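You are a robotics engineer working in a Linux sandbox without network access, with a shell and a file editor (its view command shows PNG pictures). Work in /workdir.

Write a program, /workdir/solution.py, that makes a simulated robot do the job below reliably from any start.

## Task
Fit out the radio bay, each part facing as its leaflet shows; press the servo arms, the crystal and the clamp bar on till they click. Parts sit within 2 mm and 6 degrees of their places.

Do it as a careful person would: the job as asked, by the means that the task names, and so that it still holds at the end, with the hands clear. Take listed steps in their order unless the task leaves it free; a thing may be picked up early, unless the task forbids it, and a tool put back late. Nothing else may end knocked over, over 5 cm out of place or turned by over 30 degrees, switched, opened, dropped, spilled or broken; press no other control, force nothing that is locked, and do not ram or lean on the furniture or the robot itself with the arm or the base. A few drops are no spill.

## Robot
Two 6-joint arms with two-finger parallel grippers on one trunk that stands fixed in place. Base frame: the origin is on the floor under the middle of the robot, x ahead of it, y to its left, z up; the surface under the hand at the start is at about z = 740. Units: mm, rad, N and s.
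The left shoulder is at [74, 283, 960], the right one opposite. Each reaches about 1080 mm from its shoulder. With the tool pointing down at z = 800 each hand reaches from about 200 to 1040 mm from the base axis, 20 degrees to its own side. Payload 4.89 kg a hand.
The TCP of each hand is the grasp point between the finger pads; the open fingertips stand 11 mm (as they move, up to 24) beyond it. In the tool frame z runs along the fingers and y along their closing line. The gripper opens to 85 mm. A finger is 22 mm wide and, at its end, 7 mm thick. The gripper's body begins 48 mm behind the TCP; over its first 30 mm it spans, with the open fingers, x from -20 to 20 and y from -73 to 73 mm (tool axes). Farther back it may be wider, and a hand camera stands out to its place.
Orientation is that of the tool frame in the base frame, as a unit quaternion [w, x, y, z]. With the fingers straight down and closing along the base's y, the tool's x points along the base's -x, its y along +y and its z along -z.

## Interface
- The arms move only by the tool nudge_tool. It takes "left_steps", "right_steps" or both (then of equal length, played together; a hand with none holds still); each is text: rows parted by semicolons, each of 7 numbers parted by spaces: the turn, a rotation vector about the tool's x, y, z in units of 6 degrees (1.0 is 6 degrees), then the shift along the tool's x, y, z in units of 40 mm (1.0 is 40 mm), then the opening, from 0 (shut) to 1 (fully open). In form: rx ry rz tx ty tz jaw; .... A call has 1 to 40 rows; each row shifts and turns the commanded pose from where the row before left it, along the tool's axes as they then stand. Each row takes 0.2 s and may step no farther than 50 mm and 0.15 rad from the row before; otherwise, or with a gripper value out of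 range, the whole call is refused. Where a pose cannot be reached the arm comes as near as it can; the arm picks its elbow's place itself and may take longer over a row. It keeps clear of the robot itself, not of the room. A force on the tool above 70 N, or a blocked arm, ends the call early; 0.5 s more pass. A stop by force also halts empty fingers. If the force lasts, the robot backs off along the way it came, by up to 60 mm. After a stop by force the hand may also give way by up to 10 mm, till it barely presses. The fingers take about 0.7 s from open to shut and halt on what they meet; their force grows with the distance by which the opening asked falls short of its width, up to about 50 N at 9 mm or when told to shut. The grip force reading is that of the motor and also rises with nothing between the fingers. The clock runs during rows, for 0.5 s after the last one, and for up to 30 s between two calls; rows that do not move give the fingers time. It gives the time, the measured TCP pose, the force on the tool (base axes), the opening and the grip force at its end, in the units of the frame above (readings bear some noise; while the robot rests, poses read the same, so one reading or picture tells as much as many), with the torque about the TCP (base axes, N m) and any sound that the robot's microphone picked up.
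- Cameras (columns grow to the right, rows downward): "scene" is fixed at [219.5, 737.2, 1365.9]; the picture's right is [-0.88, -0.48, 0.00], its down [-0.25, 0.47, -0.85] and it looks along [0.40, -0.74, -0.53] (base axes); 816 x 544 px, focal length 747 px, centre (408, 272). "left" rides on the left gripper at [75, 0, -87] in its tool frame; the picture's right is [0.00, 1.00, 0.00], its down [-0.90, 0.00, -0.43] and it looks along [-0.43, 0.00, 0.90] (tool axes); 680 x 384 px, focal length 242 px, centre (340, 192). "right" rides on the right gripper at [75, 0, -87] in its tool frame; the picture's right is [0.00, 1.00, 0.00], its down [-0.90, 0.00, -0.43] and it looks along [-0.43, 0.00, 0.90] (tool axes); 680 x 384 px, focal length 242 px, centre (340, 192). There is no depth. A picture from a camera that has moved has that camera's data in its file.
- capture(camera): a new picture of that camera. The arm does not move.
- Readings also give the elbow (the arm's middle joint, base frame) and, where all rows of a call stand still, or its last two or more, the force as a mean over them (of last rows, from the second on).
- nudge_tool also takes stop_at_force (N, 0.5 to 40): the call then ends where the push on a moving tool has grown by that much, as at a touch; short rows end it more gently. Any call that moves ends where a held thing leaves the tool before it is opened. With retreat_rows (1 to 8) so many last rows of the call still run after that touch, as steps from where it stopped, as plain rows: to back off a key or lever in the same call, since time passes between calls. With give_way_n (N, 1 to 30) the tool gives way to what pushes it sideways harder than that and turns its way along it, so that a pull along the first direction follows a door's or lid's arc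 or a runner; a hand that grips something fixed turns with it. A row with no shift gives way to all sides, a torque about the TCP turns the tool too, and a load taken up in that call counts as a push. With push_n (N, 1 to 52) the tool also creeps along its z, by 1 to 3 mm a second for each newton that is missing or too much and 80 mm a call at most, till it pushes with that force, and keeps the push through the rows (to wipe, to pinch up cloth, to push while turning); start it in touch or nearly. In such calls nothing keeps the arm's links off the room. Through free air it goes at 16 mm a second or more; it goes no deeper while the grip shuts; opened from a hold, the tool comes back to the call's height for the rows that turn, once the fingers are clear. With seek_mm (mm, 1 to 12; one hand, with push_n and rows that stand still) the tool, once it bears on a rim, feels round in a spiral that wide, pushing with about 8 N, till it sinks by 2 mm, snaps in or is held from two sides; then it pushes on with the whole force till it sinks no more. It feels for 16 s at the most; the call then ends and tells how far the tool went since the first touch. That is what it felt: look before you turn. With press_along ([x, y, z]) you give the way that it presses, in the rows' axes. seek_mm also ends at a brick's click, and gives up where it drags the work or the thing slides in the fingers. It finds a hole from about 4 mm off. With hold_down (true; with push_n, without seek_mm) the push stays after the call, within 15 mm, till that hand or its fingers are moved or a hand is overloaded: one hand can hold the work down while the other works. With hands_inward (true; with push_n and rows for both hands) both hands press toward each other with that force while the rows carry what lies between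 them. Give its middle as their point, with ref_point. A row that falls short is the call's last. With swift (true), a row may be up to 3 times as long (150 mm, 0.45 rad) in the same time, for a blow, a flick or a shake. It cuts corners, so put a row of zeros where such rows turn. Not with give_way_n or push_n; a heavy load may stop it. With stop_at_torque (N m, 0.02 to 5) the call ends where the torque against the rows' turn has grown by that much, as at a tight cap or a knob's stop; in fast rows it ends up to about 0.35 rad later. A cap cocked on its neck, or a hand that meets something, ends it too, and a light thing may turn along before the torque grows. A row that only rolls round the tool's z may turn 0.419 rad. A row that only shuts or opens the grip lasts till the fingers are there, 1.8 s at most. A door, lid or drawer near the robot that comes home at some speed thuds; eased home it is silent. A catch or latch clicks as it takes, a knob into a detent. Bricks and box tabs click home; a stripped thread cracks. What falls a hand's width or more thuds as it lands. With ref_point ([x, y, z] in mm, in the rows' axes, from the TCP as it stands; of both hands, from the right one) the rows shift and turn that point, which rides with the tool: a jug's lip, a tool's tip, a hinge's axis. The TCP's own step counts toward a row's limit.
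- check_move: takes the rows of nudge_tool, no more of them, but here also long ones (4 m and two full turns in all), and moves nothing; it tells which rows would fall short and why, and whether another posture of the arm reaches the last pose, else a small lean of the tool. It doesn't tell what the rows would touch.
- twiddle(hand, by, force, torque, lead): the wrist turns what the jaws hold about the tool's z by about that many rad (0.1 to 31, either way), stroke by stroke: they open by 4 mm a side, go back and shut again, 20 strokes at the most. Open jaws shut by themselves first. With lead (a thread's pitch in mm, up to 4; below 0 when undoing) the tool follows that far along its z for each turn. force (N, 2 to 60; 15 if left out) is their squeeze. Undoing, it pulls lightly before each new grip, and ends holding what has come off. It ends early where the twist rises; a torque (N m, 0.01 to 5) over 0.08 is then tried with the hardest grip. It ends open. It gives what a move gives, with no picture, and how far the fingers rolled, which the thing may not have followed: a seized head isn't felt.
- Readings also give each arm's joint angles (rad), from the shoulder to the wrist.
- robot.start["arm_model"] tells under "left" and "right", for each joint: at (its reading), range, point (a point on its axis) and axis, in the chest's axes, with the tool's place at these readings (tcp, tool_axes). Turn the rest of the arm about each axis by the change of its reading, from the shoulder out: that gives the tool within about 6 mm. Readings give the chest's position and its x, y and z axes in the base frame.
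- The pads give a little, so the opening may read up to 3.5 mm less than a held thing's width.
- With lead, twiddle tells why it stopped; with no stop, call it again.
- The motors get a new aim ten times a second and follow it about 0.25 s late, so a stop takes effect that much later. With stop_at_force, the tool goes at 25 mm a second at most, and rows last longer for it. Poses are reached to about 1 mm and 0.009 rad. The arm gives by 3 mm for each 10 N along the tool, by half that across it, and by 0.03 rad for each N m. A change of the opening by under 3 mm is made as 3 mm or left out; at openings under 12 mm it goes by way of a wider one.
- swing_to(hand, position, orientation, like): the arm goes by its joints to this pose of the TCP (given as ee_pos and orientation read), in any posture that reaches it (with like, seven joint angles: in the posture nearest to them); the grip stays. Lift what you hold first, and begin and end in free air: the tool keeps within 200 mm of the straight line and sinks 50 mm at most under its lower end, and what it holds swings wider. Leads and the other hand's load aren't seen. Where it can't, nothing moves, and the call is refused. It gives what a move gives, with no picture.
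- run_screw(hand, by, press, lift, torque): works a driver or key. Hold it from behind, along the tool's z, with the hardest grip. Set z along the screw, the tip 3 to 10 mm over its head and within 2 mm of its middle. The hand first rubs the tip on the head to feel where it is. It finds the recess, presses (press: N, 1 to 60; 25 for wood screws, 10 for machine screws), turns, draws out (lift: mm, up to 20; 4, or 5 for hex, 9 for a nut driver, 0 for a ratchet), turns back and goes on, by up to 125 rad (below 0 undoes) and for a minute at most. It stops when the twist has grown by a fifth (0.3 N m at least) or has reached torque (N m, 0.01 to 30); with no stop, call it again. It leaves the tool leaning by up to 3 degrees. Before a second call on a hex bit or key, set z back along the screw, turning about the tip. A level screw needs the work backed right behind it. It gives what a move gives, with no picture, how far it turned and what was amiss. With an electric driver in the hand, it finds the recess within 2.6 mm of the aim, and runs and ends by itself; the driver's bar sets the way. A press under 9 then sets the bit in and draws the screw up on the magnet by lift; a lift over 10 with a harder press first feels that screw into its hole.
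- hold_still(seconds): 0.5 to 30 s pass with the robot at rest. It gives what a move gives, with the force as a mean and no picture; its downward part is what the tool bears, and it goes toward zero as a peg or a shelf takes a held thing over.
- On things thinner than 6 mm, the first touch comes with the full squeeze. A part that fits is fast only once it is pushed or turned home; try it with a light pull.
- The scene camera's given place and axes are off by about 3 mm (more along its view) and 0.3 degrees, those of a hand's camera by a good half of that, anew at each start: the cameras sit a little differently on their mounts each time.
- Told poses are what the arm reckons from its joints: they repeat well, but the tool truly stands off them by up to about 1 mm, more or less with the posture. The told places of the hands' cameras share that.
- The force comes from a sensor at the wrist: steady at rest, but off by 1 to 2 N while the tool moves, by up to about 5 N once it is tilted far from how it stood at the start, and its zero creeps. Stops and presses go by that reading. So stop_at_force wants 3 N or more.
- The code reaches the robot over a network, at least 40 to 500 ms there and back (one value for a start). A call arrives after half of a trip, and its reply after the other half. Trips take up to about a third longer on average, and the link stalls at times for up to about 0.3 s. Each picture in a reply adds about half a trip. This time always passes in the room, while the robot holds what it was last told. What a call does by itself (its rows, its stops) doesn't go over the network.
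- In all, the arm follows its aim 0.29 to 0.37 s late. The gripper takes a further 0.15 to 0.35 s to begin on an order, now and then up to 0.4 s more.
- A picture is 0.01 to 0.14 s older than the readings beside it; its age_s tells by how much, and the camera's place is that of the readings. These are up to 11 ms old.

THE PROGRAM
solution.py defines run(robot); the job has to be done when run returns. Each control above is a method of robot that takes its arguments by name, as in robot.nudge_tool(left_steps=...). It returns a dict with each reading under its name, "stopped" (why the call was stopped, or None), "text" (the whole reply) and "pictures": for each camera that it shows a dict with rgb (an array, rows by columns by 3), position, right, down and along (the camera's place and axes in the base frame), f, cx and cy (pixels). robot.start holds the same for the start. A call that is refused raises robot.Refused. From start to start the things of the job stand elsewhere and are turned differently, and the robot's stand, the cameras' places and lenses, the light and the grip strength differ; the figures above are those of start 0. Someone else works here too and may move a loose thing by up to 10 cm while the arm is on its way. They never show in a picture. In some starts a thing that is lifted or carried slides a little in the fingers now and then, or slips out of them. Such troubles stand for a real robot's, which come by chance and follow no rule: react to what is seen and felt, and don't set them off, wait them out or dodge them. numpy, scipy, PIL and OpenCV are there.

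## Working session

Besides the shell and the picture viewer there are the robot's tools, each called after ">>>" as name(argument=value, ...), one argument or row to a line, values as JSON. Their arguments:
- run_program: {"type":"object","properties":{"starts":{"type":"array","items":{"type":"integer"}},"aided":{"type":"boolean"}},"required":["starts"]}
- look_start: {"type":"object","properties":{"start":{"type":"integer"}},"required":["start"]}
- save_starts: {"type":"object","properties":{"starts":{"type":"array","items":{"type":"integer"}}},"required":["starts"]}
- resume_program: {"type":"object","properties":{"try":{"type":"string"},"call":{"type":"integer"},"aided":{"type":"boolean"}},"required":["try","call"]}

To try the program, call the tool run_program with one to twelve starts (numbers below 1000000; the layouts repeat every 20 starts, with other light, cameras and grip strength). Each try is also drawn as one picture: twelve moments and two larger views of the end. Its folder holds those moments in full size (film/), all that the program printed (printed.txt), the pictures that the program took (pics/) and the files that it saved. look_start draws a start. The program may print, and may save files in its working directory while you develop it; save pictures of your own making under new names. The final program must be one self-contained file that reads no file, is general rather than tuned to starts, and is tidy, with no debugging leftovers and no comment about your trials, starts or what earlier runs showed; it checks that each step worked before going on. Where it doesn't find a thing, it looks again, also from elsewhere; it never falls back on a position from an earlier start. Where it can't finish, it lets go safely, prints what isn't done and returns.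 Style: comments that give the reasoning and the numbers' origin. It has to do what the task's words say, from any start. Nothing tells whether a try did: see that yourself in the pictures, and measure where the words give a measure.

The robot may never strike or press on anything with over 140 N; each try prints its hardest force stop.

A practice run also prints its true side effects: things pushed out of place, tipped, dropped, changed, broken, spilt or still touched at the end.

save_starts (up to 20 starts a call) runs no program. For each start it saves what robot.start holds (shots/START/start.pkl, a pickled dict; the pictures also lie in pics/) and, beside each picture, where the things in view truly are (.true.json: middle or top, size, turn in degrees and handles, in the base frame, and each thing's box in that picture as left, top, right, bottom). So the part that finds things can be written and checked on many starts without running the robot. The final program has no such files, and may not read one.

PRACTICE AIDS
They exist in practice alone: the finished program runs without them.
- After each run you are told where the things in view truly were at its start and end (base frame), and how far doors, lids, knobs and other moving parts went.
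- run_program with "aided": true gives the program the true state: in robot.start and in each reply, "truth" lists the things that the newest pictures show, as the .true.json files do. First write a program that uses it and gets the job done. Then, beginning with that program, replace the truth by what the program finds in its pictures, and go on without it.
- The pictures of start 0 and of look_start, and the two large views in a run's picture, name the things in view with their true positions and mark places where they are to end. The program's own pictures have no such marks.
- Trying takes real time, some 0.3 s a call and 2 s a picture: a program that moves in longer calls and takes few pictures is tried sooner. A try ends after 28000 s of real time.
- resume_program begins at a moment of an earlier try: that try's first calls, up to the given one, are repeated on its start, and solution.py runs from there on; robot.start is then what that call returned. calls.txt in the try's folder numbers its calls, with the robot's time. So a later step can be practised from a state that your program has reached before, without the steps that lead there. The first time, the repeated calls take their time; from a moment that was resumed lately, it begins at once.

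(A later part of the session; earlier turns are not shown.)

```bash
cd /workdir; cat src/10_geometry.py src/20_models.py
```

```text
from contextlib import suppress
from copy import copy
from dataclasses import dataclass
from functools import cached_property, lru_cache
from itertools import islice, product

import cv2
import numpy as np
from scipy import ndimage
from scipy.spatial import ConvexHull
from scipy.spatial.transform import Rotation

# ------------------------------------------------------------------------------------------------
# Poses: 4 x 4 matrices, mm. Angles are degrees unless a name says otherwise.
# ------------------------------------------------------------------------------------------------

TABLE = 740.0  # height of the table top, from the robot's data sheet


def shift(x=0.0, y=0.0, z=0.0):
    pose = np.eye(4)
    pose[:3, 3] = x, y, z
    return pose


def turn(x=0.0, y=0.0, z=0.0):
    """A turn by this rotation vector."""
    pose = np.eye(4)
    pose[:3, :3] = Rotation.from_rotvec([x, y, z], degrees=True).as_matrix()
    return pose


def inv(pose):
    return np.linalg.inv(pose)


def apply(pose, points):
    return np.asarray(points, float) @ pose[:3, :3].T + pose[:3, 3]


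def rotvec(pose):
    return Rotation.from_matrix(pose[:3, :3]).as_rotvec(degrees=True)


def twist(pose):
    """Shift and rotation vector of a pose, as six numbers."""
    return np.r_[pose[:3, 3], rotvec(pose)]


def from_twist(six):
    return shift(*six[:3]) @ turn(*six[3:])


def apart(a, b):
    """Distance and angle between two poses."""
    six = twist(inv(a) @ b)
    return np.linalg.norm(six[:3]), np.linalg.norm(six[3:])


def heading(vector):
    return np.degrees(np.arctan2(vector[1], vector[0]))


def flattened(pose, level):
    """The pose set upright at the height of another."""
    return shift(*pose[:2, 3], level[2, 3]) @ turn(z=heading(pose[:3, 0]))


def wrap(angle):
    return (angle + 180.0) % 360.0 - 180.0


DOWN = turn(y=180)  # fingers down, closing along the base's y, the camera on the robot's side


# ------------------------------------------------------------------------------------------------
# Shapes: every thing is a set of painted convex solids. They serve both to predict outlines in a
# picture and to keep the hand clear of things.
# ------------------------------------------------------------------------------------------------

(PALE, BLACK, BLUE, BRASS, YELLOW, ORANGE, TEAL, RED, WOOD, BROWN,
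 GREEN, WHITE, STEEL, SHADE, DIM, VEIL) = range(16)
NOTHING = -1  # a ray that meets no solid; VEIL marks solids that hide things but are not matched


def lit(paints, rises):
    """The light comes from above: a white face looks dim unless its normal rises by 30 degrees."""
    return np.where((paints == WHITE) & (rises < 0.5), DIM, paints)


class Solid:
    """The convex hull of some points, with its planes and with samples along its edges."""

    def __init__(self, points, paint):
        hull = ConvexHull(points)
        self.paint = paint
        self.corners = hull.points[hull.vertices]
        self.centre = (self.corners.min(0) + self.corners.max(0)) / 2
        self.radius = np.linalg.norm(self.corners - self.centre, axis=1).max()
        self.planes = hull.equations[np.unique(hull.equations.round(5), axis=0, return_index=True)[1]]
        self.triangles, self.normals = hull.points[hull.simplices], hull.equations[:, :3]
        samples = []
        for i, neighbours in enumerate(hull.neighbors):
            for k, j in enumerate(neighbours):
                one, other = hull.equations[[i, j], :3]
                if j > i and one @ other < 0.99999:
                    a, b = hull.points[np.delete(hull.simplices[i], k)]
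                    length = np.linalg.norm(b - a)
                    count = max(1, round(length / (1.5 if length < 60 else 3.0)))
                    for part in (np.arange(count) + 0.5) / count:
                        samples.append(np.r_[a + part * (b - a), (b - a) / count, one, other])
        self.edges = np.array(samples)  # point, its stretch of the edge, and the normals of the two faces


def box(xs, ys, zs, paint):
    """xs, ys, zs: from and to, or one number for a half width about zero."""
    spans = [(-s, s) if np.isscalar(s) else s for s in (xs, ys, zs)]
    return Solid([(x, y, z) for x in spans[0] for y in spans[1] for z in spans[2]], paint)


def lathe(x, y, profile, paint):
    """A round solid with an upright axis; profile lists (radius, z)."""
    angles = np.arange(20) * np.pi / 10
    return Solid([(x + r * np.cos(a), y + r * np.sin(a), z) for r, z in profile for a in angles], paint)


def rod(x, y, radius, zs, paint):
    return lathe(x, y, [(radius, z) for z in zs], paint)


def rounded(half_x, half_y, zs, radius, paint):
    """A box with all its edges rounded."""
    steps = np.radians([0, 22.5, 45, 67.5, 90] if radius > 2 else [0, 45, 90])
    ball = np.array([(np.cos(a) * np.cos(b), np.sin(a) * np.cos(b), np.sin(b)) for a in steps for b in steps])
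    corner = np.array([half_x, half_y, (zs[1] - zs[0]) / 2]) - radius + radius * ball
    signs = [(x, y, z) for x in (-1, 1) for y in (-1, 1) for z in (-1, 1)]
    return Solid(np.vstack([corner * s for s in signs]) + [0, 0, (zs[0] + zs[1]) / 2], paint)


def frame(x, y, inner, wall, zs, paint):
    """Four walls round an opening with the half widths inner."""
    a, b = inner
    return [box((x + s * a, x + s * (a + wall)), (y - b - wall, y + b + wall), zs, paint) for s in (-1, 1)] + \
           [box((x - a, x + a), (y + s * b, y + s * (b + wall)), zs, paint) for s in (-1, 1)]


class Shape:
    def __init__(self, solids):
        self.solids = solids
        self.paints = np.array([s.paint for s in solids])
        self.corners = np.vstack([s.corners for s in solids])
        self.low, self.high = self.corners.min(0), self.corners.max(0)
        self.centre = (self.low + self.high) / 2
        self.radius = np.linalg.norm(self.corners - self.centre, axis=1).max()
        self.edges = np.vstack([s.edges for s in solids])
        self.owner = np.concatenate([np.full(len(s.edges), i) for i, s in enumerate(solids)])

    @cached_property
    def surface(self):
        """Points spread evenly over the outside: the points, normals, paints, and each one's area."""
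        triangles = np.vstack([s.triangles for s in self.solids])
        normals = np.vstack([s.normals for s in self.solids])
        paints = np.concatenate([np.full(len(s.normals), s.paint) for s in self.solids])
        sides = triangles[:, 1:] - triangles[:, :1]
        areas = np.linalg.norm(np.cross(sides[:, 0], sides[:, 1]), axis=1) / 2 * (paints != VEIL)
        dice = np.random.default_rng(0)
        picks = dice.choice(len(areas), 4000, p=areas / areas.sum())
        points = np.einsum("nk,nkd->nd", dice.dirichlet([1, 1, 1], len(picks)), triangles[picks])
        bare = np.flatnonzero(self.distance(points + 0.02 * normals[picks]) > 0)[:700]
        return points[bare], normals[picks[bare]], paints[picks[bare]], areas.sum() / (bare[-1] + 1)

    def cast(self, eye, rays):
        """For unit rays from eye (own frame): distance to the first solid met, its index, and the
        normal there."""
        depth, index, normals = np.full(len(rays), np.inf), np.full(len(rays), NOTHING), np.zeros(rays.shape)
        for i, solid in enumerate(self.solids):
            to = solid.centre - eye
            near = np.flatnonzero(to @ to - (rays @ to) ** 2 < solid.radius ** 2)
            if len(near):
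                slope = rays[near] @ solid.planes[:, :3].T
                slope[slope == 0] = 1e-12
                reach = -(solid.planes[:, :3] @ eye + solid.planes[:, 3]) / slope
                fronts = np.where(slope < 0, reach, -np.inf)
                enter, leave = fronts.max(1), np.where(slope > 0, reach, np.inf).min(1)
                hit = (enter < leave) & (enter > 0) & (enter < depth[near])
                depth[near[hit]], index[near[hit]] = enter[hit], i
                normals[near[hit]] = solid.planes[fronts[hit].argmax(1), :3]
        return depth, index, normals

    def distance(self, points, but=None):
        """How far points (own frame) are outside the solids, but for those of one paint; below
        zero inside. Off a corner it tells too little."""
        return np.min([(points @ s.planes[:, :3].T + s.planes[:, 3]).max(1) for s in self.solids if s.paint != but], axis=0)


# ------------------------------------------------------------------------------------------------
# The kit and the hand. Sizes are measured on the things; a part's origin is the middle of its
# underside, with y along its length. The bay's x runs from the posts toward the servo cut-outs.
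# ------------------------------------------------------------------------------------------------

SIGNS = (-1, 1)
DECK = 42.3  # top of the bay's deck
SHAFT_Y, SLOT_Y = 10.0, -12.0  # the servo's shaft and the receiver's crystal slot, off the middle
SERVO_XS, RECEIVER_X, PACK_X = (12.0, 57.0, 102.0), -38.0, -97.0

SERVO = Shape(
    [rounded(10, 20, (0, 37.2), 1.7, BLACK), box(8.9, 26.9, (25.1, 28), BLACK),
     rod(0, SHAFT_Y, 7.5, (37.2, 40.1), BLUE), lathe(0, SHAFT_Y, [(2.8, 40.1), (2.8, 44.2), (2, 45)], BRASS)]
    + [rod(a * 5, b * 23.9, 1.7, (28, 28.3), BRASS) for a in SIGNS for b in SIGNS]
    + [box((a * 10, a * 10.1), 16, (5, 20.7), WHITE) for a in SIGNS])

RECEIVER = Shape(
    [rounded(15, 23, (0, 18.4), 1.4, TEAL), box(12.45, (-1.35, 10.5), (18.4, 18.5), WHITE),
     box(12, (13, 22), (18.4, 19.2), BLACK), box(3.8, (SLOT_Y - 6.6, SLOT_Y + 6.6), (18.4, 18.45), SHADE)])

PACK = Shape([rounded(14.2, 25.75, (0, 29), 6, YELLOW)])

CRYSTAL = Shape([rounded(2.95, 5.8, (0, 11.2), 1, STEEL), rounded(3.55, 6.6, (10.2, 22.8), 0.6, ORANGE)])

ARM = Shape(
    [rod(0, 0, 5.7, (0.05, 9.4), WHITE), rod(0, 0, 3, (0, 0.05), SHADE)]
    + [Solid([(a * x, b * y, z) for x, y in ((3.65, 4), (2.55, 17.8), (1.55, 18.8)) for a in SIGNS
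              for z in (5.5, 9.2)], WHITE) for b in SIGNS]
    + [rod(0, b * y, 0.8, (9.2, 9.25), SHADE) for b in SIGNS for y in (9.5, 13, 16.5)])

BAR = Shape([box(6.8, 43, (0, 7.75), BLUE)] + [rod(0, b * 35.5, 3.15, (7.75, 7.8), SHADE) for b in SIGNS])


def bay_shape():
    # Only the upper rims of the cut-outs show as clean edges, so the deck is modelled as a skin.
    skin = (DECK - 0.3, DECK)
    xs = [-127.2] + [x + s * 10.75 for x in SERVO_XS for s in SIGNS] + [127.2]
    solids = [box((xs[k], xs[k + 1]), 20.75, skin, WOOD) for k in (0, 2, 4, 6)]
    solids += [box(123.2, 43.75, (5, skin[0]), SHADE), box(138, 61, (0, 5), VEIL)]
    solids += frame(RECEIVER_X, 0, (15.7, 23.7), 3.7, (DECK, 47.5), BLACK)
    solids += frame(PACK_X, 0, (15.2, 26.7), 3.6, (DECK, 49.4), BLACK)
    for s in SIGNS:
        solids += [box(127.2, (s * 20.75, s * 43.75), skin, WOOD),
                   box((s * 127.2, s * 123.2), 43.75, (5, skin[0]), WOOD),
                   box(127.8, (s * 43.75, s * 48), (5, 43.8), RED),
                   rod(PACK_X, s * 35.5, 4.5, (DECK, 71.6), BRASS),
                   lathe(PACK_X, s * 35.5, [(2.55, 71.6), (2.55, 80.4), (0.8, 82.9)], BRASS)]
    return Shape(solids)


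BAY = bay_shape()

PEG_XS, BLOCK_X = (-82.5, -47.5, -12.5), 82.5  # where the board holds the arms and the bar
BOARD = Shape([box(102.5, 46, (0, 7.65), BROWN)] + [rod(x, 0, 4.5, (7.65, 19.9), BROWN) for x in PEG_XS]
              + [box((23, 37), 10, (7.65, 15), BROWN)]
              + [box((BLOCK_X - 7, BLOCK_X + 7), (s * 20, s * 30), (7.65, 18.1), BROWN) for s in SIGNS])

TRAY = Shape([box(52, 137, (0, 2), GREEN)] + frame(0, 0, (52, 137), 3, (0, 35), GREEN))

# The leaflet on its easel, from the middle of its foot, with 20 mm to spare at the sides.
LEAFLET_WIDTH, LEAFLET_LENGTH, LEAFLET_SLOPE = 420, 305, 60
LEAFLET = Shape([Solid([(x, s * (LEAFLET_WIDTH / 2 + 20), z) for x, z in ((0, 0), (155, 268), (200, 0))
                        for s in SIGNS], VEIL)])

# Room that an arm keeps out of: the trunk; the other arm, from its TCP; and from the tray's
# middle, the other job's motor stand to its right and leaflet behind it.
TRUNK = Shape([box((-100, 170), 600, (0, 1100), VEIL)])
PARKED = Shape([box((-450, 80), 75, (-25, 450), VEIL)])
BEYOND_TRAY = Shape([box((-150, 400), (-500, -130), (0, 190), VEIL),
                     Solid([(x, y, z) for x, z in ((175, 0), (330, 270), (400, 0)) for y in (-500, 0)], VEIL)])

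UPRIGHT, OVERTURNED = np.eye(4), turn(y=180)
ON_SIDE, ON_END = (turn(y=90), turn(y=-90)), (turn(x=90), turn(x=-90))


class Hold:
    """Where a part can be pinched: along which of its axes, and the box whose faces take the pads."""

    def __init__(self, axis, xs, ys, zs):
        corners = box(xs, ys, zs, VEIL).corners
        low, high = corners.min(0), corners.max(0)
        self.axis, self.centre, self.half = axis, (low + high) / 2, (high - low) / 2
        self.width = 2 * self.half[axis]
        self.face = np.stack(np.meshgrid(*np.linspace(low, high, 11).T), -1).reshape(-1, 3)


@dataclass(eq=False)
class Kind:
    name: str
    shape: Shape
    keys: tuple  # the paints that give it away
    rests: tuple = (UPRIGHT,)  # the ways it can lie, the usual one first
    holds: tuple = ()  # the first one leaves the part free to go into its place
    entry: float = 0.0  # how high over its seat it meets the rim of its place
    yaws: tuple = (0,)  # the turns that leave it facing the same
    clicks: bool = False


bay_kind, board_kind, tray_kind = Kind("bay", BAY, (RED,)), Kind("board", BOARD, (BROWN,)), Kind("tray", TRAY, (GREEN,))
ANY_WAY = (UPRIGHT, *ON_SIDE, *ON_END, OVERTURNED)
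servo = Kind("servo", SERVO, (BLUE, BLACK), ANY_WAY,
             (Hold(0, 10, 11, (27.5, 37.2)), Hold(2, 10, (-19, 1), (0, 37.2)), Hold(1, 10, 20, (0, 20)),
              Hold(1, 8.9, 26.9, (25.1, 28))), 25.1)
receiver = Kind("receiver", RECEIVER, (TEAL,), ANY_WAY,
                (Hold(0, 15, 11, (7.5, 17)), Hold(2, 11, 11, (0, 18.4)), Hold(1, 11, 23, (2, 17))), 5.2)
pack = Kind("pack", PACK, (YELLOW,), (UPRIGHT, ON_END[0]),
            (Hold(0, 14.2, 11, (9.5, 23)), Hold(2, 8, 11, (0, 29)), Hold(1, 8, 25.75, (6, 23))), 7.1, (0, 180))
crystal = Kind("crystal", CRYSTAL, (ORANGE,), (ON_SIDE[0], UPRIGHT, ON_END[0], OVERTURNED),
               (Hold(1, 3.5, 6.6, (13, 22.8)), Hold(0, 3.55, 6.6, (10.5, 22.8)), Hold(2, 3, 5.8, (0, 22.8))),
               7.6, (0, 180), True)
arm = Kind("servo arm", ARM, (WHITE,), (UPRIGHT, OVERTURNED, ON_SIDE[0]),
           (Hold(0, 5.7, 1.5, (2.5, 9.4)), Hold(2, 4, 4, (0, 9.4)), Hold(1, 4.5, 18.8, (3, 11.5))), 4.5, (0, 180), True)
bar = Kind("clamp bar", BAR, (BLUE,), (UPRIGHT, ON_SIDE[0]),
           (Hold(0, 6.8, 11, (2.5, 7.75)), Hold(2, 6.8, 11, (0, 7.75))), 11.0, (0, 180), True)


@dataclass(eq=False)
class Place:
    kind: Kind
    seat: np.ndarray  # the part's pose when home, in the bay or on its host
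    host: "Place" = None
    found: np.ndarray = None  # once filled: the part's pose in the bay, as measured
    checked: bool = False  # whether that part was seen to sit right


def leaflet_steps():
    """The places in the order of the leaflet's steps. The middle servo faces the other way."""
    servos = [Place(servo, shift(x, 0, DECK - servo.entry) @ turn(z=yaw)) for x, yaw in zip(SERVO_XS, (0, 180, 0))]
    arms = [Place(arm, shift(0, SHAFT_Y, 40.6), host) for host in servos]
    radio = Place(receiver, shift(RECEIVER_X, 0, DECK))
    return [*servos, *arms, radio, Place(crystal, shift(0, SLOT_Y, 10.85), radio),
            Place(pack, shift(PACK_X, 0, DECK)), Place(bar, shift(PACK_X, 0, 72.3))]


PAD_WIDTH, PAD_THICKNESS, PAD_LENGTH = 21.8, 6.8, 37.6


def fingertip(gap):
    """How far the fingertips stand beyond the TCP: they swing on links of 57.5 mm, from 24 mm
    when shut to 11 mm when open."""
    return np.sqrt(57.5 ** 2 - (gap / 2 - 5.5) ** 2) - 33.2


@lru_cache(None)
def gripper(gap):
    """The hand in its tool frame. Only the pads are exact; the rest errs on the large side."""
    half, tip = gap / 2, fingertip(gap)
    corner = [(PAD_WIDTH / 2 - 4.5 + 4.5 * np.cos(a), tip - 4.5 + 4.5 * np.sin(a)) for a in np.radians([0, 30, 60, 90])]
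    solids = [Solid([(a * x, s * y, z) for x, z in corner + [(PAD_WIDTH / 2, tip - PAD_LENGTH)] for a in SIGNS
                     for y in (half, half + PAD_THICKNESS)], BLACK) for s in SIGNS]
    knuckle, elbow = (half + 7.7, tip - 44.5), (half + 25.6, tip - 51)
    ring = [(np.cos(a), np.sin(a)) for a in np.arange(8) * np.pi / 4]
    for width, ends, radius in ((8, [(half + 9, tip - 12), (half + 10, tip - 40)], 5), (14, [knuckle, elbow], 7),
                                (20, [knuckle, (13.2, -77.5)], 7), (14, [elbow, (64, -82)], 8)):
        solids += [Solid([(a * width, s * (y + radius * c), z + radius * d) for a in SIGNS for y, z in ends
                          for c, d in ring], VEIL) for s in SIGNS]
    return Shape(solids + [box(20, 30, (-70, -48), VEIL), rod(0, 0, 40, (-240, -62), VEIL)])


# Each paint's colour where the table shows as TABLE_RGB, and how far its tint and its brightness
# (a logarithm) stray with light, shade and grain. SHADE is the inside of a hole, of any tint.
TABLE_RGB = np.array([165.0, 158.0, 143.0])
PALETTE = {PALE: ((140, 134, 120), 0.02, 0.4), BLACK: ((36, 34, 32), 0.055, 0.33),
           BLUE: ((37, 55, 96), 0.025, 0.3), BRASS: ((88, 62, 18), 0.05, 0.33),
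           YELLOW: ((138, 113, 28), 0.02, 0.25), ORANGE: ((138, 73, 30), 0.03, 0.27),
           TEAL: ((38, 61, 62), 0.03, 0.28), RED: ((92, 34, 33), 0.035, 0.27),
           WOOD: ((132, 109, 79), 0.015, 0.24), BROWN: ((78, 59, 43), 0.02, 0.25),
           GREEN: ((40, 75, 42), 0.04, 0.35), WHITE: ((145, 142, 136), 0.02, 0.35),
           STEEL: ((100, 97, 92), 0.035, 0.33), SHADE: ((24, 23, 21), 0.5, 0.4),
           DIM: ((90, 87, 80), 0.05, 0.5)}
```

```bash
cd /workdir; cat src/50_planning.py
```

```text
# ------------------------------------------------------------------------------------------------
# Planning: which hand takes a part how, and where it goes
# ------------------------------------------------------------------------------------------------

CRUISE = TABLE + 95  # all that stands within the work is lower: the posts are 83 mm high
UP = np.array([0.0, 0.0, 1.0])

# Balls (x, y, z, radius; tool frame) round the gripper's body, its camera and the box at its back.
BODY = np.array([(0, 0, z, 46) for z in range(-100, -240, -30)]
                + [(80, 0, -98, 26), (55, 0, -105, 24), (-40, 0, -92, 22), (-40, 0, -120, 22)], float)


@lru_cache(None)
def finger_balls(gap):
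    """Points along the edges of the fingers, as balls whose radius is the room to leave."""
    solids = gripper(gap).solids[:-1]
    return np.vstack([np.insert(s.edges[::2 if s.paint == BLACK else 5, :3], 3, 0.9 if s.paint == BLACK else 2, axis=1)
                      for s in solids])


def moved(pose, balls):
    return np.column_stack([apply(pose, balls[:, :3]), balls[:, 3]])


def is_clear(balls, things):
    """Whether balls keep off the table and the things."""
    if (balls[:, 2] - balls[:, 3]).min() < TABLE:
        return False
    for shape, pose in things:
        points, radii = apply(inv(pose), balls[:, :3]), balls[:, 3]
        near = ((points > shape.low - radii[:, None]) & (points < shape.high + radii[:, None])).all(1)
        if near.any() and (shape.distance(points[near]) < radii[near]).any():
            return False
    return True


def lowest(tool, gap, load=None):
    """The height of the hand's lowest point; load is the held shape and its pose in the tool."""
    balls = moved(tool, np.vstack([finger_balls(round(gap)), BODY]))
    heights = balls[:, 2] - balls[:, 3]
    return min(heights.min(), apply(tool @ load[1], load[0].corners)[:, 2].min()) if load else heights.min()


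def raised(tool, gap, load=None):
    return shift(z=max(0.0, CRUISE - lowest(tool, gap, load))) @ tool


def backed(tool, gap):
    """The tool drawn back along its axis till it is above everything."""
    return tool @ shift(z=max(0.0, CRUISE - lowest(tool, gap)) / tool[2, 2])


def can_stand(hand, tool, gap, things, margin=0.15):
    """Whether an arm reaches this pose and the way to it with its body clear of the things."""
    things = things + [hand.twin]
    for pose in (tool, raised(tool, gap), backed(tool, gap)):
        joints = hand.solve(pose, margin) if is_clear(moved(pose, BODY), things) else None
        if joints is None or not is_clear(hand.limb(pose, joints), things):
            return False
    return True


def upward(pose):
    """The part's own axis, with its sign, that points most nearly up."""
    axis = np.abs(pose[2, :3]).argmax()
    return np.eye(3)[axis] * np.sign(pose[2, axis])


def levelled(pose):
    """The least turn of a pose that lays it flat."""
    top = pose[:3, :3] @ upward(pose)
    return turn(*Rotation.align_vectors([UP], [top])[0].as_rotvec(degrees=True)) @ pose


def has_room(tool, gap, things):
    """Whether the fingers are clear at a pose and on the way to it along their axis."""
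    return all(is_clear(moved(tool @ shift(z=-back), finger_balls(round(gap))), things) for back in (0, 8, 16, 26, 38, 52))


def best_grasp(shape, hold, top, tilt, settings):
    """The tool's pose on a part, coming from its side top, tilted about the pinch, and the opening
    to come with. The fingers must be clear in all settings (pose of the part, things round it).
    Of the shifts that allow this, the one that puts most of the pads on the part is taken."""
    pinch = np.eye(3)[hold.axis]
    base = np.eye(4)
    base[:3, :3] = np.column_stack([np.cross(top, pinch), pinch, -top])
    base = shift(*hold.centre) @ base @ turn(y=tilt)
    tips = fingertip(hold.width)
    base = base @ shift(z=min(10, np.abs(base[:3, 2]) @ hold.half) - tips)
    face = apply(inv(base), hold.face)
    shifts = [(np.mean((np.abs(face[:, 0] - x) < PAD_WIDTH / 2 + 0.2) & (face[:, 2] < tips + z + 0.01))
               - 0.004 * np.hypot(x, z), x, z) for x in range(-12, 13, 2) for z in np.arange(0, -18, -1.0)]
    settings = [(pose, nearby(things, shape, pose, 120) + [(shape, pose)]) for pose, things in settings]
    nearly_shut = finger_balls(int(hold.width + 3.2))
    for cover, x, z in sorted(shifts, reverse=True):
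        grasp = base @ shift(x, 0, z)
        if cover < 0.2:
            break
        if all(is_clear(moved(pose @ grasp, nearly_shut), things) for pose, things in settings):
            for gap in (hold.width + 12, hold.width + 7):
                if all(has_room(pose @ grasp, gap, things) for pose, things in settings):
                    return grasp, gap
    return None


@dataclass
class Move:
    hand: Hand
    hold: Hold  # none for a drag
    grasp: np.ndarray  # the tool in the part's frame
    gap: float  # the opening on the way in and out
    goal: np.ndarray  # where the part goes: on the table; for a final move, from its seat; for a drag, the way
    final: bool = False


class Planner:
    """Plans the next move of one part, given all other things and the tool poses that have failed."""

    def __init__(self, hands, kind, seat, things, failed):
        self.hands, self.kind, self.seat, self.things, self.failed = hands, kind, seat, things, failed

    def plan(self, pose):
        if not best_grasp(self.kind.shape, self.kind.holds[0], UP, 0, [(self.seat, self.things)]):
            return None  # something lies in the way at its place
        return self.fitting(pose) or self.turning(pose) or self.shifting(pose) or self.dragging(pose)

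    def takers(self, pose, grasp, gap, toward):
        """The hands and rolls that can take this grasp, the hand on that side first."""
        rolls = (grasp, grasp @ turn(z=180))
        if not any(max(apart(pose @ rolled, tool)) < 10 for rolled in rolls for tool in self.failed):
            for hand, rolled in product(sorted(self.hands, key=lambda hand: -hand.sign * toward), rolls):
                if can_stand(hand, pose @ rolled, gap, self.things):
                    yield hand, rolled

    def pinches(self, pose, tilts):
        """Ways to take the part as it lies and to set it down likewise: hand, hold, grasp and gap."""
        shape, top = self.kind.shape, upward(pose)
        settings = [(pose, self.things), (laid(shape, levelled(pose), TABLE * UP, 0), [])]
        for tilt, hold in product(tilts, self.kind.holds):
            found = None if top[hold.axis] else best_grasp(shape, hold, top, tilt, settings)
            for hand, grasp in self.takers(pose, *found, pose[1, 3]) if found else ():
                yield hand, hold, grasp, found[1]

    def fitting(self, pose):
        """Straight into its place, with the hand as upright as can be."""
        hold = self.kind.holds[0]
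        for tilt in (0, -12, 12, -24, 24) if upward(pose)[2] > 0 else ():
            moves = []
            for yaw in self.kind.yaws:
                seat = self.seat @ turn(z=yaw)
                found = best_grasp(self.kind.shape, hold, UP, tilt, [(pose, self.things), (seat, self.things)])
                for hand, grasp in self.takers(pose, *found, pose[1, 3] + 2 * seat[1, 3]) if found else ():
                    if can_stand(hand, seat @ grasp, found[1], self.things):
                        moves.append(Move(hand, hold, grasp, found[1], turn(z=yaw), True))
            if moves:  # with the camera on the robot's side, it sees more of the bay; then the least turn
                return min(moves, key=lambda m: (m.hand is not moves[0].hand, (self.seat @ m.goal @ m.grasp)[0, 0] > 0,
                                                 apart(pose, self.seat @ m.goal)[1]))
        return None

    def turning(self, pose):
        """A quarter turn toward upright: the hand leans one way to take the part and the other
        way to set it down."""
        shape, top = self.kind.shape, upward(pose)
        for hold in self.kind.holds[::-1] if top[2] <= 0 else ():
            pinch = np.eye(3)[hold.axis]
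            for sense in (1, -1):
                new_top = sense * np.cross(top, pinch)
                stable = any(abs(rest[2, :3] @ new_top) > 0.9 for rest in self.kind.rests)
                if top[hold.axis] or new_top[2] <= top[2] or not stable:
                    continue
                rest = turn(*Rotation.align_vectors([UP], [new_top])[0].as_rotvec(degrees=True))
                for tilt in (45, 52, 38):
                    trial = laid(shape, rest, TABLE * UP, 0)
                    found = best_grasp(shape, hold, top, -sense * tilt, [(pose, self.things), (trial, [])])
                    for hand, grasp in self.takers(pose, *found, pose[1, 3]) if found else ():
                        for goal in self.landings(hand, pose, rest, grasp, found[1]):
                            return Move(hand, hold, grasp, found[1], goal)
        return None

    def shifting(self, pose):
        """As it lies, to a free spot from where it can go on. If a few tries don't find one, none will."""
        for hand, hold, grasp, gap in islice(self.pinches(pose, (0, -20, 20, -40, 40)), 3):
            for goal in islice(self.landings(hand, pose, levelled(pose), grasp, gap), 12):
                if self.fitting(goal) or self.turning(goal):
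                    return Move(hand, hold, grasp, gap, goal)
        return None

    def dragging(self, pose):
        """Where the fingers have no room, their shut tips draw the part along by its top: to where
        it can be pinched, or else as far toward free table as it goes."""
        points = apply(pose, self.kind.shape.surface[0])
        top = points[points[:, 2] > points[:, 2].max() - 1].mean(0)
        things = nearby(self.things, self.kind.shape, pose)

        def room(way):  # the part counts as lifted a little off what it lies on
            return min([0.0] + [shape.distance(apply(inv(at), points + way + 0.7 * UP), but=SHADE).min() for shape, at in things])

        spot, least = next(self.spots(pose), top), room(0) - 0.4
        ways = [apply(turn(z=yaw), [length, 0, 0]) for length in (12, 25, 45, 70) for yaw in range(0, 360, 20)]
        ways = [way for way in ways if all(room(share * way) > least for share in np.linspace(0.1, 1, 10))]
        moves = []
        for way in sorted(ways, key=lambda way: np.linalg.norm(top + way - spot))[:15]:
            for hand, tool in islice(self.touches(top, way), 1):
                moves.append(Move(hand, None, inv(pose) @ tool, 0.0, shift(*way)))
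                if any(self.pinches(shift(*way) @ pose, (0,))):
                    return moves[-1]
        return moves[0] if moves else None

    def touches(self, top, way):
        """Hands and tool poses that can set the shut fingertips on a point and keep them there
        along a way, the most upright first."""
        tips = gripper(0).corners
        for lean, roll in product((0, 20, 40), (0, 45, 90, 135)):
            for toward in range(0, 360, 45) if lean else (0,):
                tool = turn(*apply(turn(z=toward), [0, lean, 0])) @ turn(z=roll) @ DOWN
                corners = apply(tool, tips)
                tool = shift(*top - corners[corners[:, 2] < corners[:, 2].min() + 0.5].mean(0)) @ tool
                if all(has_room(shift(*share * way) @ tool, 0, self.things) for share in (0, 1, 0.3, 0.6)):
                    for hand, rolled in self.takers(np.eye(4), tool, 0, top[1]):
                        if can_stand(hand, shift(*way) @ rolled, 0, self.things):
                            yield hand, rolled

    def landings(self, hand, pose, rest, grasp, gap):
        """Poses on free table where this hand can set the part down, the easiest first."""
        was = heading((pose @ grasp)[:3, 1])
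        for spot in self.spots(pose):
            goals = [laid(self.kind.shape, rest, spot, yaw) for yaw in range(0, 360, 45)]
            for goal in sorted(goals, key=lambda goal: abs(wrap(heading((goal @ grasp)[:3, 1]) - was))):
                if has_room(goal @ grasp, gap, self.things) and can_stand(hand, goal @ grasp, gap, self.things):
                    yield goal

    def spots(self, pose):
        """Roomy spots in the middle of the table, which both arms reach."""
        grid = np.array([(x, y, TABLE) for x in range(380, 701, 20) for y in range(-240, 281, 20)], float)
        room = np.min([shape.distance(apply(inv(at), grid + 3 * UP)) for shape, at in self.things], axis=0)
        merit = np.minimum(room, 110) - 0.08 * np.linalg.norm(grid - pose[:3, 3], axis=1) - 0.08 * np.abs(grid[:, 1])
        merit[room < self.kind.shape.radius + 20] = -np.inf
        for _ in range(6):
            if merit.max() > -np.inf:
                spot = grid[merit.argmax()]
                merit[np.linalg.norm(grid - spot, axis=1) < 90] = -np.inf
                yield spot
```

```bash
cd /workdir; cat src/60_job.py
```

```text
# ------------------------------------------------------------------------------------------------
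# The job
# ------------------------------------------------------------------------------------------------

# Where each hand looks from: x, y to its own side, z, lean toward the leaflet, yaw. The first
# three see the whole table and stay high enough over a leaflet that isn't found yet; the others
# look from elsewhere, and closer, for what is still missing.
STATIONS = [(470, 205, 985, 0, 0), (730, 205, 985, 0, 0), (560, 150, 1000, 35, 0)]
MORE_STATIONS = [(340, 300, 930, 0, 0), (560, 330, 930, 0, -40), (800, 300, 930, 0, -70), (780, 40, 960, 0, 0),
                 (600, 0, 930, 0, 40), (400, 40, 930, 0, 0)]
ATTEMPTS = 8  # for each place


@dataclass(eq=False)
class Part:
    kind: Kind
    pose: np.ndarray
    rolls: int = 0  # how many of its faces have been tried for the top


class Job:
    def __init__(self, robot):
        self.hands = [Hand(robot, "left"), Hand(robot, "right")]
        self.places = leaflet_steps()
        self.bay = None
        self.fixtures, self.fences, self.loose = [], [(TRUNK, np.eye(4))], []
        self.hand = None  # the one at work; the other is parked
        self.part = self.move = None  # what it carries, and by which plan
        self.gripped = self.held = None  # that part's pose in the tool: as it was taken, and now
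        self.target, self.failed = None, []  # the part in work; tool poses that brought no luck with it

    # ---- What is known

    def things(self, but=None):
        things = self.fixtures + [(p.kind.shape, p.pose) for p in self.loose if p is not but]
        if self.bay is not None:
            things += [(p.kind.shape, self.bay @ p.found) for p in self.places if p.found is not None and p is not but]
            things += [(BAY, self.bay)] if but is not BAY else []
        return things

    def scene(self, view, but):
        """The things that a view may show besides one, with the carried part where it now is."""
        if self.part:
            self.part.pose = view.tool @ self.held
        return self.things(but)

    def seat(self, place):
        return self.bay @ (place.host.found @ place.seat if place.host else place.seat)

    def offset(self, place, pose):
        """Shift and turn of a part from its seat."""
        return min((twist(inv(self.seat(place) @ turn(z=yaw)) @ pose) for yaw in place.kind.yaws), key=lambda six: abs(six[5]))

    def clicked(self):
        """Whether a click was heard since the work on this place began."""
        return any(hand.clicked for hand in self.hands)

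    def load(self):
        return (self.part.kind.shape, self.held) if self.part else None

    def planner(self, part, place):
        return Planner(self.hands, part.kind, self.seat(place), self.things(part) + self.fences, self.failed)

    # ---- Getting about

    def use(self, hand):
        """Parks the other arm."""
        for other in self.hands:
            if other is not hand and apart(other.aim, other.park)[0] > 20:
                self.travel(other, other.park)
        self.hand = hand

    def route(self, hand, poses):
        """Straight legs through these poses, above everything. The hand turns as its joints would,
        so that the wrist never runs into the end of its range."""
        path, gap, things = [], max(hand.jaw, hand.gap), self.things(self.part) + self.fences + [hand.twin]
        for a, b in zip(poses, poses[1:]):
            first, last = hand.solve(a, -0.02), hand.solve(b)
            if first is None or last is None:
                return None
            count = int(max(apart(a, b)[0] / 40, np.degrees(np.abs(last - first).max()) / 7)) + 1
            for share in np.arange(1, count) / count:
                pose = hand.chain(first + share * (last - first))[0]
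                pose[:3, 3] = a[:3, 3] + share * (b[:3, 3] - a[:3, 3])
                path.append(raised(pose, gap, self.load()))
            path.append(b)
        balls = np.vstack([finger_balls(round(gap)), BODY])
        for pose in path:
            joints = hand.solve(pose, -0.02)
            if joints is None or not is_clear(np.vstack([moved(pose, balls), hand.limb(pose, joints)]), things):
                return None
        return path

    def travel(self, hand, goal):
        """Up, and over to a pose that is above everything. If the straight way isn't clear, wider
        and wider detours are tried."""
        start, dice = raised(hand.aim, max(hand.jaw, hand.gap), self.load()), np.random.default_rng(0)
        for spread in np.linspace(0, 1, 100) ** 0.5:
            corners = [shift(*spread * dice.uniform([-250, -100, 0], [200, 100, 150])) @ pose for pose in (start, goal)]
            path = self.route(hand, [start, *corners, goal])
            if path:
                note("detour", spread) if spread else None
                path = [hand.aim, start, *path]
                return hand.go([pose for a, b in zip(path, path[1:]) if max(apart(a, b)) > 0.01 for pose in between(a, b, 48)])
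        raise Mishap("there is no clear way for the %s hand" % hand.side)

    # ---- Looking

    def survey(self, stations):
        """Looks over the table with both hands and finds everything anew."""
        known, views = self.things(), []
        self.bay, self.loose = None, []
        del self.fixtures[1:]  # only the leaflet stands high enough to be in the way
        for hand in sorted(self.hands, key=lambda hand: hand is not self.hand):
            self.use(hand)
            hand.jaw, own = OPEN, []
            for x, y, z, lean, yaw in stations:
                station = shift(x, 35 + y * hand.sign, z) @ turn(z=yaw * hand.sign) @ turn(y=-lean) @ DOWN
                if can_stand(hand, station, OPEN, self.things() + self.fences):
                    self.travel(hand, station)
                    own.append(hand.look())
            if hand.mount is MOUNT:
                hand.calibrate(own)
            views += own
        self.find_all(views, known)

    def find_all(self, views, known):
        """known: where things were last seen, which is where they are looked for first."""
        def look_for(kind, count, things):
            return find(views, kind, count, things, [pose for shape, pose in known if shape is kind.shape])

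        self.fixtures = self.fixtures[:1] or [(LEAFLET, find_leaflet([view for view in views if view.pose[0, 3] > 430]))]
        self.bay = next(iter(look_for(bay_kind, 1, self.things())), None)
        if self.bay is None:
            raise Mishap("the bay isn't found")
        for pose in look_for(tray_kind, 1, self.things()):
            self.fixtures.append((TRAY, pose))
            self.fences[1:] = [(BEYOND_TRAY, shift(*pose[:3, 3]))]
        for pose in look_for(board_kind, 1, self.things()):
            self.read_board(views, pose)
        place = next(place for place in self.places if place.found is None)
        pose, mark = track(views, place.kind.shape, self.seat(place), self.things(), 1, 10)
        if mark > SURE or self.clicked():  # a mishap has left the part in its place
            self.loose.append(Part(place.kind, pose))
        for kind in (bar, pack, receiver, servo, crystal, arm):
            count = sum(p.kind is kind and p.found is None for p in self.places) - sum(p.kind is kind for p in self.loose)
            self.loose += [Part(kind, pose) for pose in look_for(kind, count, self.things() + self.fences)]

    def read_board(self, views, pose):
        """The board looks the same end for end; the arms on its pegs and the bar tell how it lies."""
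        homes = [(arm, shift(x, 0, 19.9)) for x in PEG_XS] + [(bar, shift(BLOCK_X, 0, 18.1))]
        trials = []
        for board in (pose, pose @ turn(z=180)):
            things = self.things() + [(BOARD, board)]
            found = [(kind, *track(views, kind.shape, board @ home, things, 4, 4)) for kind, home in homes]
            trials.append(((board, found), sum(mark for _, _, mark in found)))
        board, found = best(trials)[0]
        self.fixtures.append((BOARD, board))
        self.loose += [Part(kind, at) for kind, at, mark in found if mark > 0.2]

    def sight_part(self, part, views):
        """Corrects a loose part's pose by close views. Tells whether it is about where it was."""
        kind, shape, things, was = part.kind, part.kind.shape, self.things(part), part.pose
        pose, mark = weighed(kind, track(views, shape, was, things), things)
        trials = [(pose, mark + 0.06), weighed(kind, track(views, shape, spun(shape, pose, 180), things), things)]
        if mark < CLEAN:  # another reading has to be clearly better, hence the 0.06
            trials += [locate(views, kind, middle(shape, was)[:2], things), propped(views, kind, pose, things)]
        part.pose = best(trials)[0]
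        note("sight", part.kind.name, [t[1] for t in trials], twist(inv(was) @ part.pose))
        if quality(views[-1:], shape, part.pose, things) < LIKELY:
            raise Mishap("the %s isn't where it was" % kind.name)
        distance, angle = apart(was, part.pose)
        return distance < 8 and angle < 12

    def has_rolled(self, part, view):
        """A pack with no print on top is taken to lie on its side, always the same one, so that it
        is turned on and on till the print is up."""
        if part.kind is not pack or upward(part.pose)[2] <= 0 or part.rolls == 4 or shows_print(view, part.pose):
            return False
        part.pose, part.rolls = part.pose @ shift(*PACK.centre) @ ON_SIDE[0] @ shift(*-PACK.centre), part.rolls + 1
        return True

    def sight_bay(self, view, place):
        """Corrects the bay's pose by a view, most exactly at one place. Tells how far it was off."""
        was, trials = self.bay, []
        for guess in (was, search([view], BAY, [was], [110, 110, 0, 0, 0, 25], rounds=6)[0]):
            if not trials or max(apart(guess, was)) > 4:
                self.bay = guess
                trials.append(track([view], BAY, guess, self.scene(view, BAY), 4, 2))
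        self.bay, mark = best(trials)
        if mark < LIKELY:
            self.bay = was
            raise Mishap("the bay isn't where it was")
        # With height and tilt free, the outline fits best, but the camera judges distance to 2 mm
        # only. So the bay is then slid along the line of sight to the place till it stands on the table.
        free, _ = fit([view], BAY, self.bay, [2, 2, 2, 0.3, 0.3, 1], self.scene(view, BAY), (4, 2.5, 2, 2))
        rim = apply(inv(self.bay) @ self.seat(place), [0, 0, place.kind.entry])
        self.bay = shift(*view.on_level(view.project(apply(free, rim)), TABLE + rim[2])) @ turn(z=heading(free[:3, 0])) @ shift(*-rim)
        note("bay", [t[1] for t in trials], twist(inv(was) @ self.bay))
        return np.linalg.norm(apply(self.bay, BAY.corners) - apply(was, BAY.corners), axis=1).max()

    def sight_held(self, view, lifted=True):
        """Corrects the pose of the part in the fingers. One view can't tell a shift along the pads
        from one in height. But while the part still stands, its height is known, and once it is
        lifted, it slides downward only. An arm can also roll on its round hub, by up to 13 degrees,
        where a blade meets the pad."""
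        self.check_grip()
        kind, view = self.part.kind, view.shaded()
        pose, things = view.tool @ self.gripped, self.things(self.part)
        slack = [0.3, 0.4, 2.5, 0.3, 0.6] if lifted else [1.0, 0.4, 0.2, 0.3, 0.7]
        guesses = [pose] + [shift(z=-z) @ pose for z in (3, 6, 9) if lifted and z < kind.shape.high[2] / 2]
        guesses += [spun(kind.shape, pose, roll) for roll in (-9, 9) if kind is arm]
        trials = []
        for guess in guesses:
            found, _ = fit([view], kind.shape, guess, slack + [4 if kind is arm else 0.4], things, (4, 2.5, 2, 2), levelled(view.tool))
            trials.append((found, quality([view], kind.shape, found, things) - 0.03 * bool(trials)))
        self.held = inv(view.tool) @ best(trials)[0]
        note("held", [t[1] for t in trials], middle(kind.shape, self.held) - middle(kind.shape, self.gripped), rotvec(self.held @ inv(self.gripped)))

    def sight_work(self, place):
        """Measures the carried part, the bay and the part's host in one picture, so that the errors
        of camera and arm cancel. Tells how far the bay was off."""
        view = self.hand.look()
        self.sight_held(view)
        off, host = self.sight_bay(view, place), place.host
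        if host:  # it has nearly a millimetre of play in its own place
            pose, _ = fit([view], host.kind.shape, self.bay @ host.found, [0.7, 0.7, 0, 0, 0, 0.7], self.scene(view, host), (4, 2.5, 2, 2))
            host.found = inv(self.bay) @ pose
        return off

    def inspect(self, part, place):
        """Measures a part that was left in a place. Tells whether it sits and faces as it should,
        by the task's limits less what the measuring can be off."""
        self.hand.grip(60)
        view, shape = self.hand.look(), part.kind.shape
        home = inv(self.bay) @ part.pose
        self.sight_bay(view, place)
        view, things = view.shaded(), self.things(part)
        guesses = [spun(shape, self.bay @ home, yaw) for yaw in ((0, -10, 10) if part.kind is arm else (0,))]
        fits = [fit([view], shape, guess, [1, 1, 0.3, 1, 1, 4], things, (5, 3, 2, 2))[0] for guess in guesses]
        part.pose, mark = best([(pose, quality([view], shape, pose, things)) for pose in fits])
        facing = len(part.kind.yaws) > 1 or mark > quality([view], shape, spun(shape, part.pose, 180), things)
        off = self.offset(place, part.pose)
        note("place", part.kind.name, mark, facing, off)
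        return mark > LIKELY and facing and np.linalg.norm(off[:3]) < 1.8 and np.linalg.norm(off[3:5]) < 4, off[5]

    # ---- Handling

    def holds(self, width):
        """The pads give by up to 3.5 mm."""
        return -3.5 < self.hand.gap - width < 1.5

    def check_grip(self):
        if not self.holds(self.move.hold.width):
            raise Mishap("the %s has slipped" % self.part.kind.name)

    def approach(self, part, place):
        """Plans a part's next move and brings the hand above it."""
        self.move = move = self.planner(part, place).plan(part.pose)
        if move is None:
            raise Mishap("there is no way to take the %s" % part.kind.name)
        note("plan", part.kind.name, move.hand.side, move.final, move.gap, part.pose[:3, 3], (part.pose @ move.grasp)[:3, 2], move.goal[:3, 3])
        self.use(move.hand)
        self.hand.jaw = move.gap
        self.travel(self.hand, backed(part.pose @ move.grasp, move.gap))

    def reach(self, part, place):
        """Looks at a part from above everything and again from close by, since it may have been
        moved meanwhile."""
        for _ in range(4):
            self.approach(part, place)
            views = [self.hand.look()]
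            if self.sight_part(part, views):
                self.hand.move(part.pose @ self.move.grasp @ shift(z=-35), stop_at_force=8)
                views.append(self.hand.look())
                if self.sight_part(part, views) and not self.has_rolled(part, views[-1]):
                    return
        raise Mishap("the %s doesn't stay put" % part.kind.name)

    def drag(self, part):
        """The rubber of the fingertips grips a part better than the table does."""
        hand, tool = self.hand, part.pose @ self.move.grasp
        hand.move(shift(z=8) @ tool, stop_at_force=6)
        if hand.lower(shift(z=-4) @ tool, 4):
            hand.push(7, between(hand.aim, self.move.goal @ hand.aim, 5))
            part.pose = shift(*(hand.pose - tool)[:2, 3]) @ part.pose
        hand.move(shift(z=8) @ hand.pose)
        self.back_off()

    def take(self, part):
        hand, move = self.hand, self.move
        tool = part.pose @ move.grasp
        hand.go(between(hand.aim, tool @ shift(z=-28)) + [tool], stop_at_force=6)
        hand.grip(0)
        if not self.holds(move.hold.width):
            hand.grip(max(move.gap, hand.gap + 6))
            raise Mishap("the fingers have missed the %s" % part.kind.name)
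        self.part, self.held = part, inv(hand.pose) @ part.pose
        self.held[1, 3] = inv(move.grasp)[1, 3]  # the fingers have centred it
        if move.final:
            self.gripped = self.held
            self.sight_held(hand.look(), lifted=False)
            self.gripped = self.held
        hand.move(shift(z=15) @ hand.aim, step=8)
        self.check_grip()

    def back_off(self):
        self.hand.move(backed(self.hand.pose @ shift(z=-30), self.hand.jaw))

    def let_go(self, pose):
        self.hand.grip(max(self.move.gap - 2, self.hand.gap + 4))
        self.part.pose, self.part = pose, None
        self.back_off()

    def set_down(self, goal):
        """The last stretch goes by feel, as the part may have slid."""
        hand, tool = self.hand, goal @ inv(self.held)
        self.travel(hand, raised(tool, hand.gap, self.load()))
        hand.move(shift(z=15) @ tool, stop_at_force=8)
        hand.lower(shift(z=-5) @ tool, 4)
        self.let_go(goal)

    def tool_over(self, place, height):
        return shift(z=height) @ self.seat(place) @ self.move.goal @ inv(self.held)

    def hover(self, place):
        """Brings the part just over the rim of its place, by a look from above everything and one
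        from close by."""
        hand, entry = self.hand, place.kind.entry
        for _ in range(4):
            self.travel(hand, raised(self.tool_over(place, entry + 6), hand.gap, self.load()))
            if self.sight_work(place) < 12:
                hand.move(self.tool_over(place, entry + 6), stop_at_force=6)
                if self.sight_work(place) < 5:
                    return hand.move(self.tool_over(place, entry + 3), stop_at_force=6)
        raise Mishap("the bay doesn't stay put")

    def is_in(self, place):
        """Whether the carried part is past the rim, which holds it up by 3.5 mm at the least."""
        self.sight_work(place)
        off = self.offset(place, self.hand.pose @ self.held)
        note("in?", off, self.hand.force)
        return off[2] < max(2.3, place.kind.entry / 2) and np.linalg.norm(off[:2]) < 3

    def insert(self, place):
        """Lowers the part into its place, giving way to the chamfers; on the rim it feels round."""
        hand = self.hand
        for _ in range(3):
            self.hover(place)
            touched = hand.lower(self.tool_over(place, -2), 10, give_way_n=2)
            if self.clicked() or self.is_in(place):
                return
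            if touched:
                hand.push(10, seek_mm=4)
                if self.clicked() or self.is_in(place):
                    return
            hand.move(shift(z=place.kind.entry + 3) @ hand.pose)
        raise Mishap("the %s doesn't go in" % place.kind.name)

    def straighten(self, part, place):
        """Turns an arm on its shaft, which is possible only before the click."""
        hand, grasp = self.hand, self.move.grasp
        pose = flattened(part.pose, self.seat(place))
        hand.jaw = self.move.gap
        hand.move(pose @ grasp @ shift(z=-15), stop_at_force=6)
        hand.move(pose @ grasp, stop_at_force=6)
        hand.grip(0)
        part.pose = spun(ARM, pose, -self.offset(place, pose)[5])
        hand.follow(between(hand.aim, part.pose @ grasp), 2)
        hand.grip(self.move.gap)
        self.back_off()

    def press(self, part):
        """Presses on a part's top, harder and harder till a click is heard. Between the pads it
        would slide from some 25 N on, so the shut fingertips do it."""
        hand = self.hand
        hand.grip(0)
        top = apply(part.pose, [0, 0, part.kind.shape.high[2]])
        tips = shift(*top - hand.aim[:3, 3]) @ hand.aim @ shift(z=-fingertip(0))
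        hand.move(shift(z=6) @ tips, stop_at_force=6)
        hand.lower(shift(z=-3) @ tips, 5)
        for force in (20, 30, 40, 52):
            if not self.clicked():
                hand.push(force)
                note("pushed", force, hand.force, hand.pose[2, 3], self.clicked())
        self.back_off()

    def secure(self, part, place):
        """Checks a part that lies in its place, sets it straight and presses it home if it has to
        click. Tells whether the place is now filled; if not, the part has to come out again."""
        kind = place.kind
        sits, yaw = self.inspect(part, place)
        for _ in range(3):
            if kind is arm and sits and abs(yaw) > 2.5 and self.move.final and not self.clicked():
                self.straighten(part, place)
                sits, yaw = self.inspect(part, place)
        for _ in range(2):
            if kind.clicks and sits and abs(yaw) < 4 and not self.clicked():
                self.press(part)
                sits, yaw = self.inspect(part, place)
        good = sits and abs(yaw) < 5
        if self.clicked() if kind.clicks else good:  # what has clicked stays: a pull would lift its host
            place.found = inv(self.bay) @ (flattened(part.pose, self.seat(place)) if good else self.seat(place))
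            place.checked = good
            self.loose.remove(part)
        return place.found is not None

    def choose(self, place):
        """The part to use next: one that is in the way on the bay, else one that needs no turning."""
        def merit(part):
            on_bay = (np.abs(apply(inv(self.bay), middle(part.kind.shape, part.pose))[:2]) < BAY.high[:2]).all()
            return on_bay, part.pose[2, 2] > 0.99

        parts = sorted((part for part in self.loose if part.kind is place.kind), key=merit, reverse=True)
        if not parts:
            raise Mishap("no %s is found" % place.kind.name)
        return next((part for part in parts[:-1] if self.planner(part, place).plan(part.pose)), parts[-1])

    def fill(self, place):
        """Moves a part, by way of the table if it has to be turned or handed over, into a place."""
        self.target = part = self.choose(place)
        if np.linalg.norm(self.offset(place, part.pose)[:3]) < 3 or self.clicked():
            self.approach(part, place)
            if self.secure(part, place):
                return
        for _ in range(8):
            self.reach(part, place)
            if self.move.hold is None:
                self.drag(part)
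                continue
            self.take(part)
            if self.move.final:
                break
            self.set_down(self.move.goal)
        else:
            raise Mishap("the %s can't be brought upright" % place.kind.name)
        self.insert(place)
        self.let_go(self.seat(place) @ self.move.goal)
        if not self.secure(part, place):
            raise Mishap("the %s isn't home" % place.kind.name)

    def recover(self, place):
        """Frees the hand after a mishap: what it still holds goes down on free table, or failing
        that, on what is under it."""
        hand = self.hand
        if self.target and self.move and not self.part:
            self.failed.append(self.target.pose @ self.move.grasp)
        if self.part and hand.gap > 3 and not self.clicked():
            with suppress(Mishap):
                pose = hand.pose @ self.held
                for goal in self.planner(self.part, place).landings(hand, pose, levelled(pose), inv(self.held), self.move.gap):
                    return self.set_down(goal)
            if self.part and hand.gap > 3:
                hand.lower(shift(z=TABLE - lowest(hand.pose, hand.gap, self.load())) @ hand.pose, 4)
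        with suppress(Mishap):
            if self.part:
                self.let_go(self.part.pose)
            elif lowest(hand.pose, hand.gap) < CRUISE - 5:
                self.back_off()
        self.loose = [part for part in self.loose if part is not self.target]  # it has to be found anew
        self.target = self.move = None

    def work(self):
        fresh = False
        for place in self.places:
            for hand in self.hands:
                hand.clicked = False
            for attempt in range(ATTEMPTS):
                try:
                    if not fresh:
                        self.survey(STATIONS + (MORE_STATIONS if attempt > 1 else []))
                        note("survey", [(p.kind.name, p.pose[:3, 3].round().tolist(), upward(p.pose).tolist()) for p in self.loose])
                    fresh = True
                    self.fill(place)
                except Mishap as mishap:
                    print("Trouble with a %s: %s." % (place.kind.name, mishap))
                    self.recover(place)
                    fresh = False
                if place.found is not None:
                    break
            else:
                return


def run(robot):
    job = Job(robot)
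    job.work()
    with suppress(Mishap):
        job.use(None)
    missing = [place.kind.name for place in job.places if not place.checked]
    print("Not done: " + ", ".join(missing) if missing else "The radio bay is fitted out.")
```

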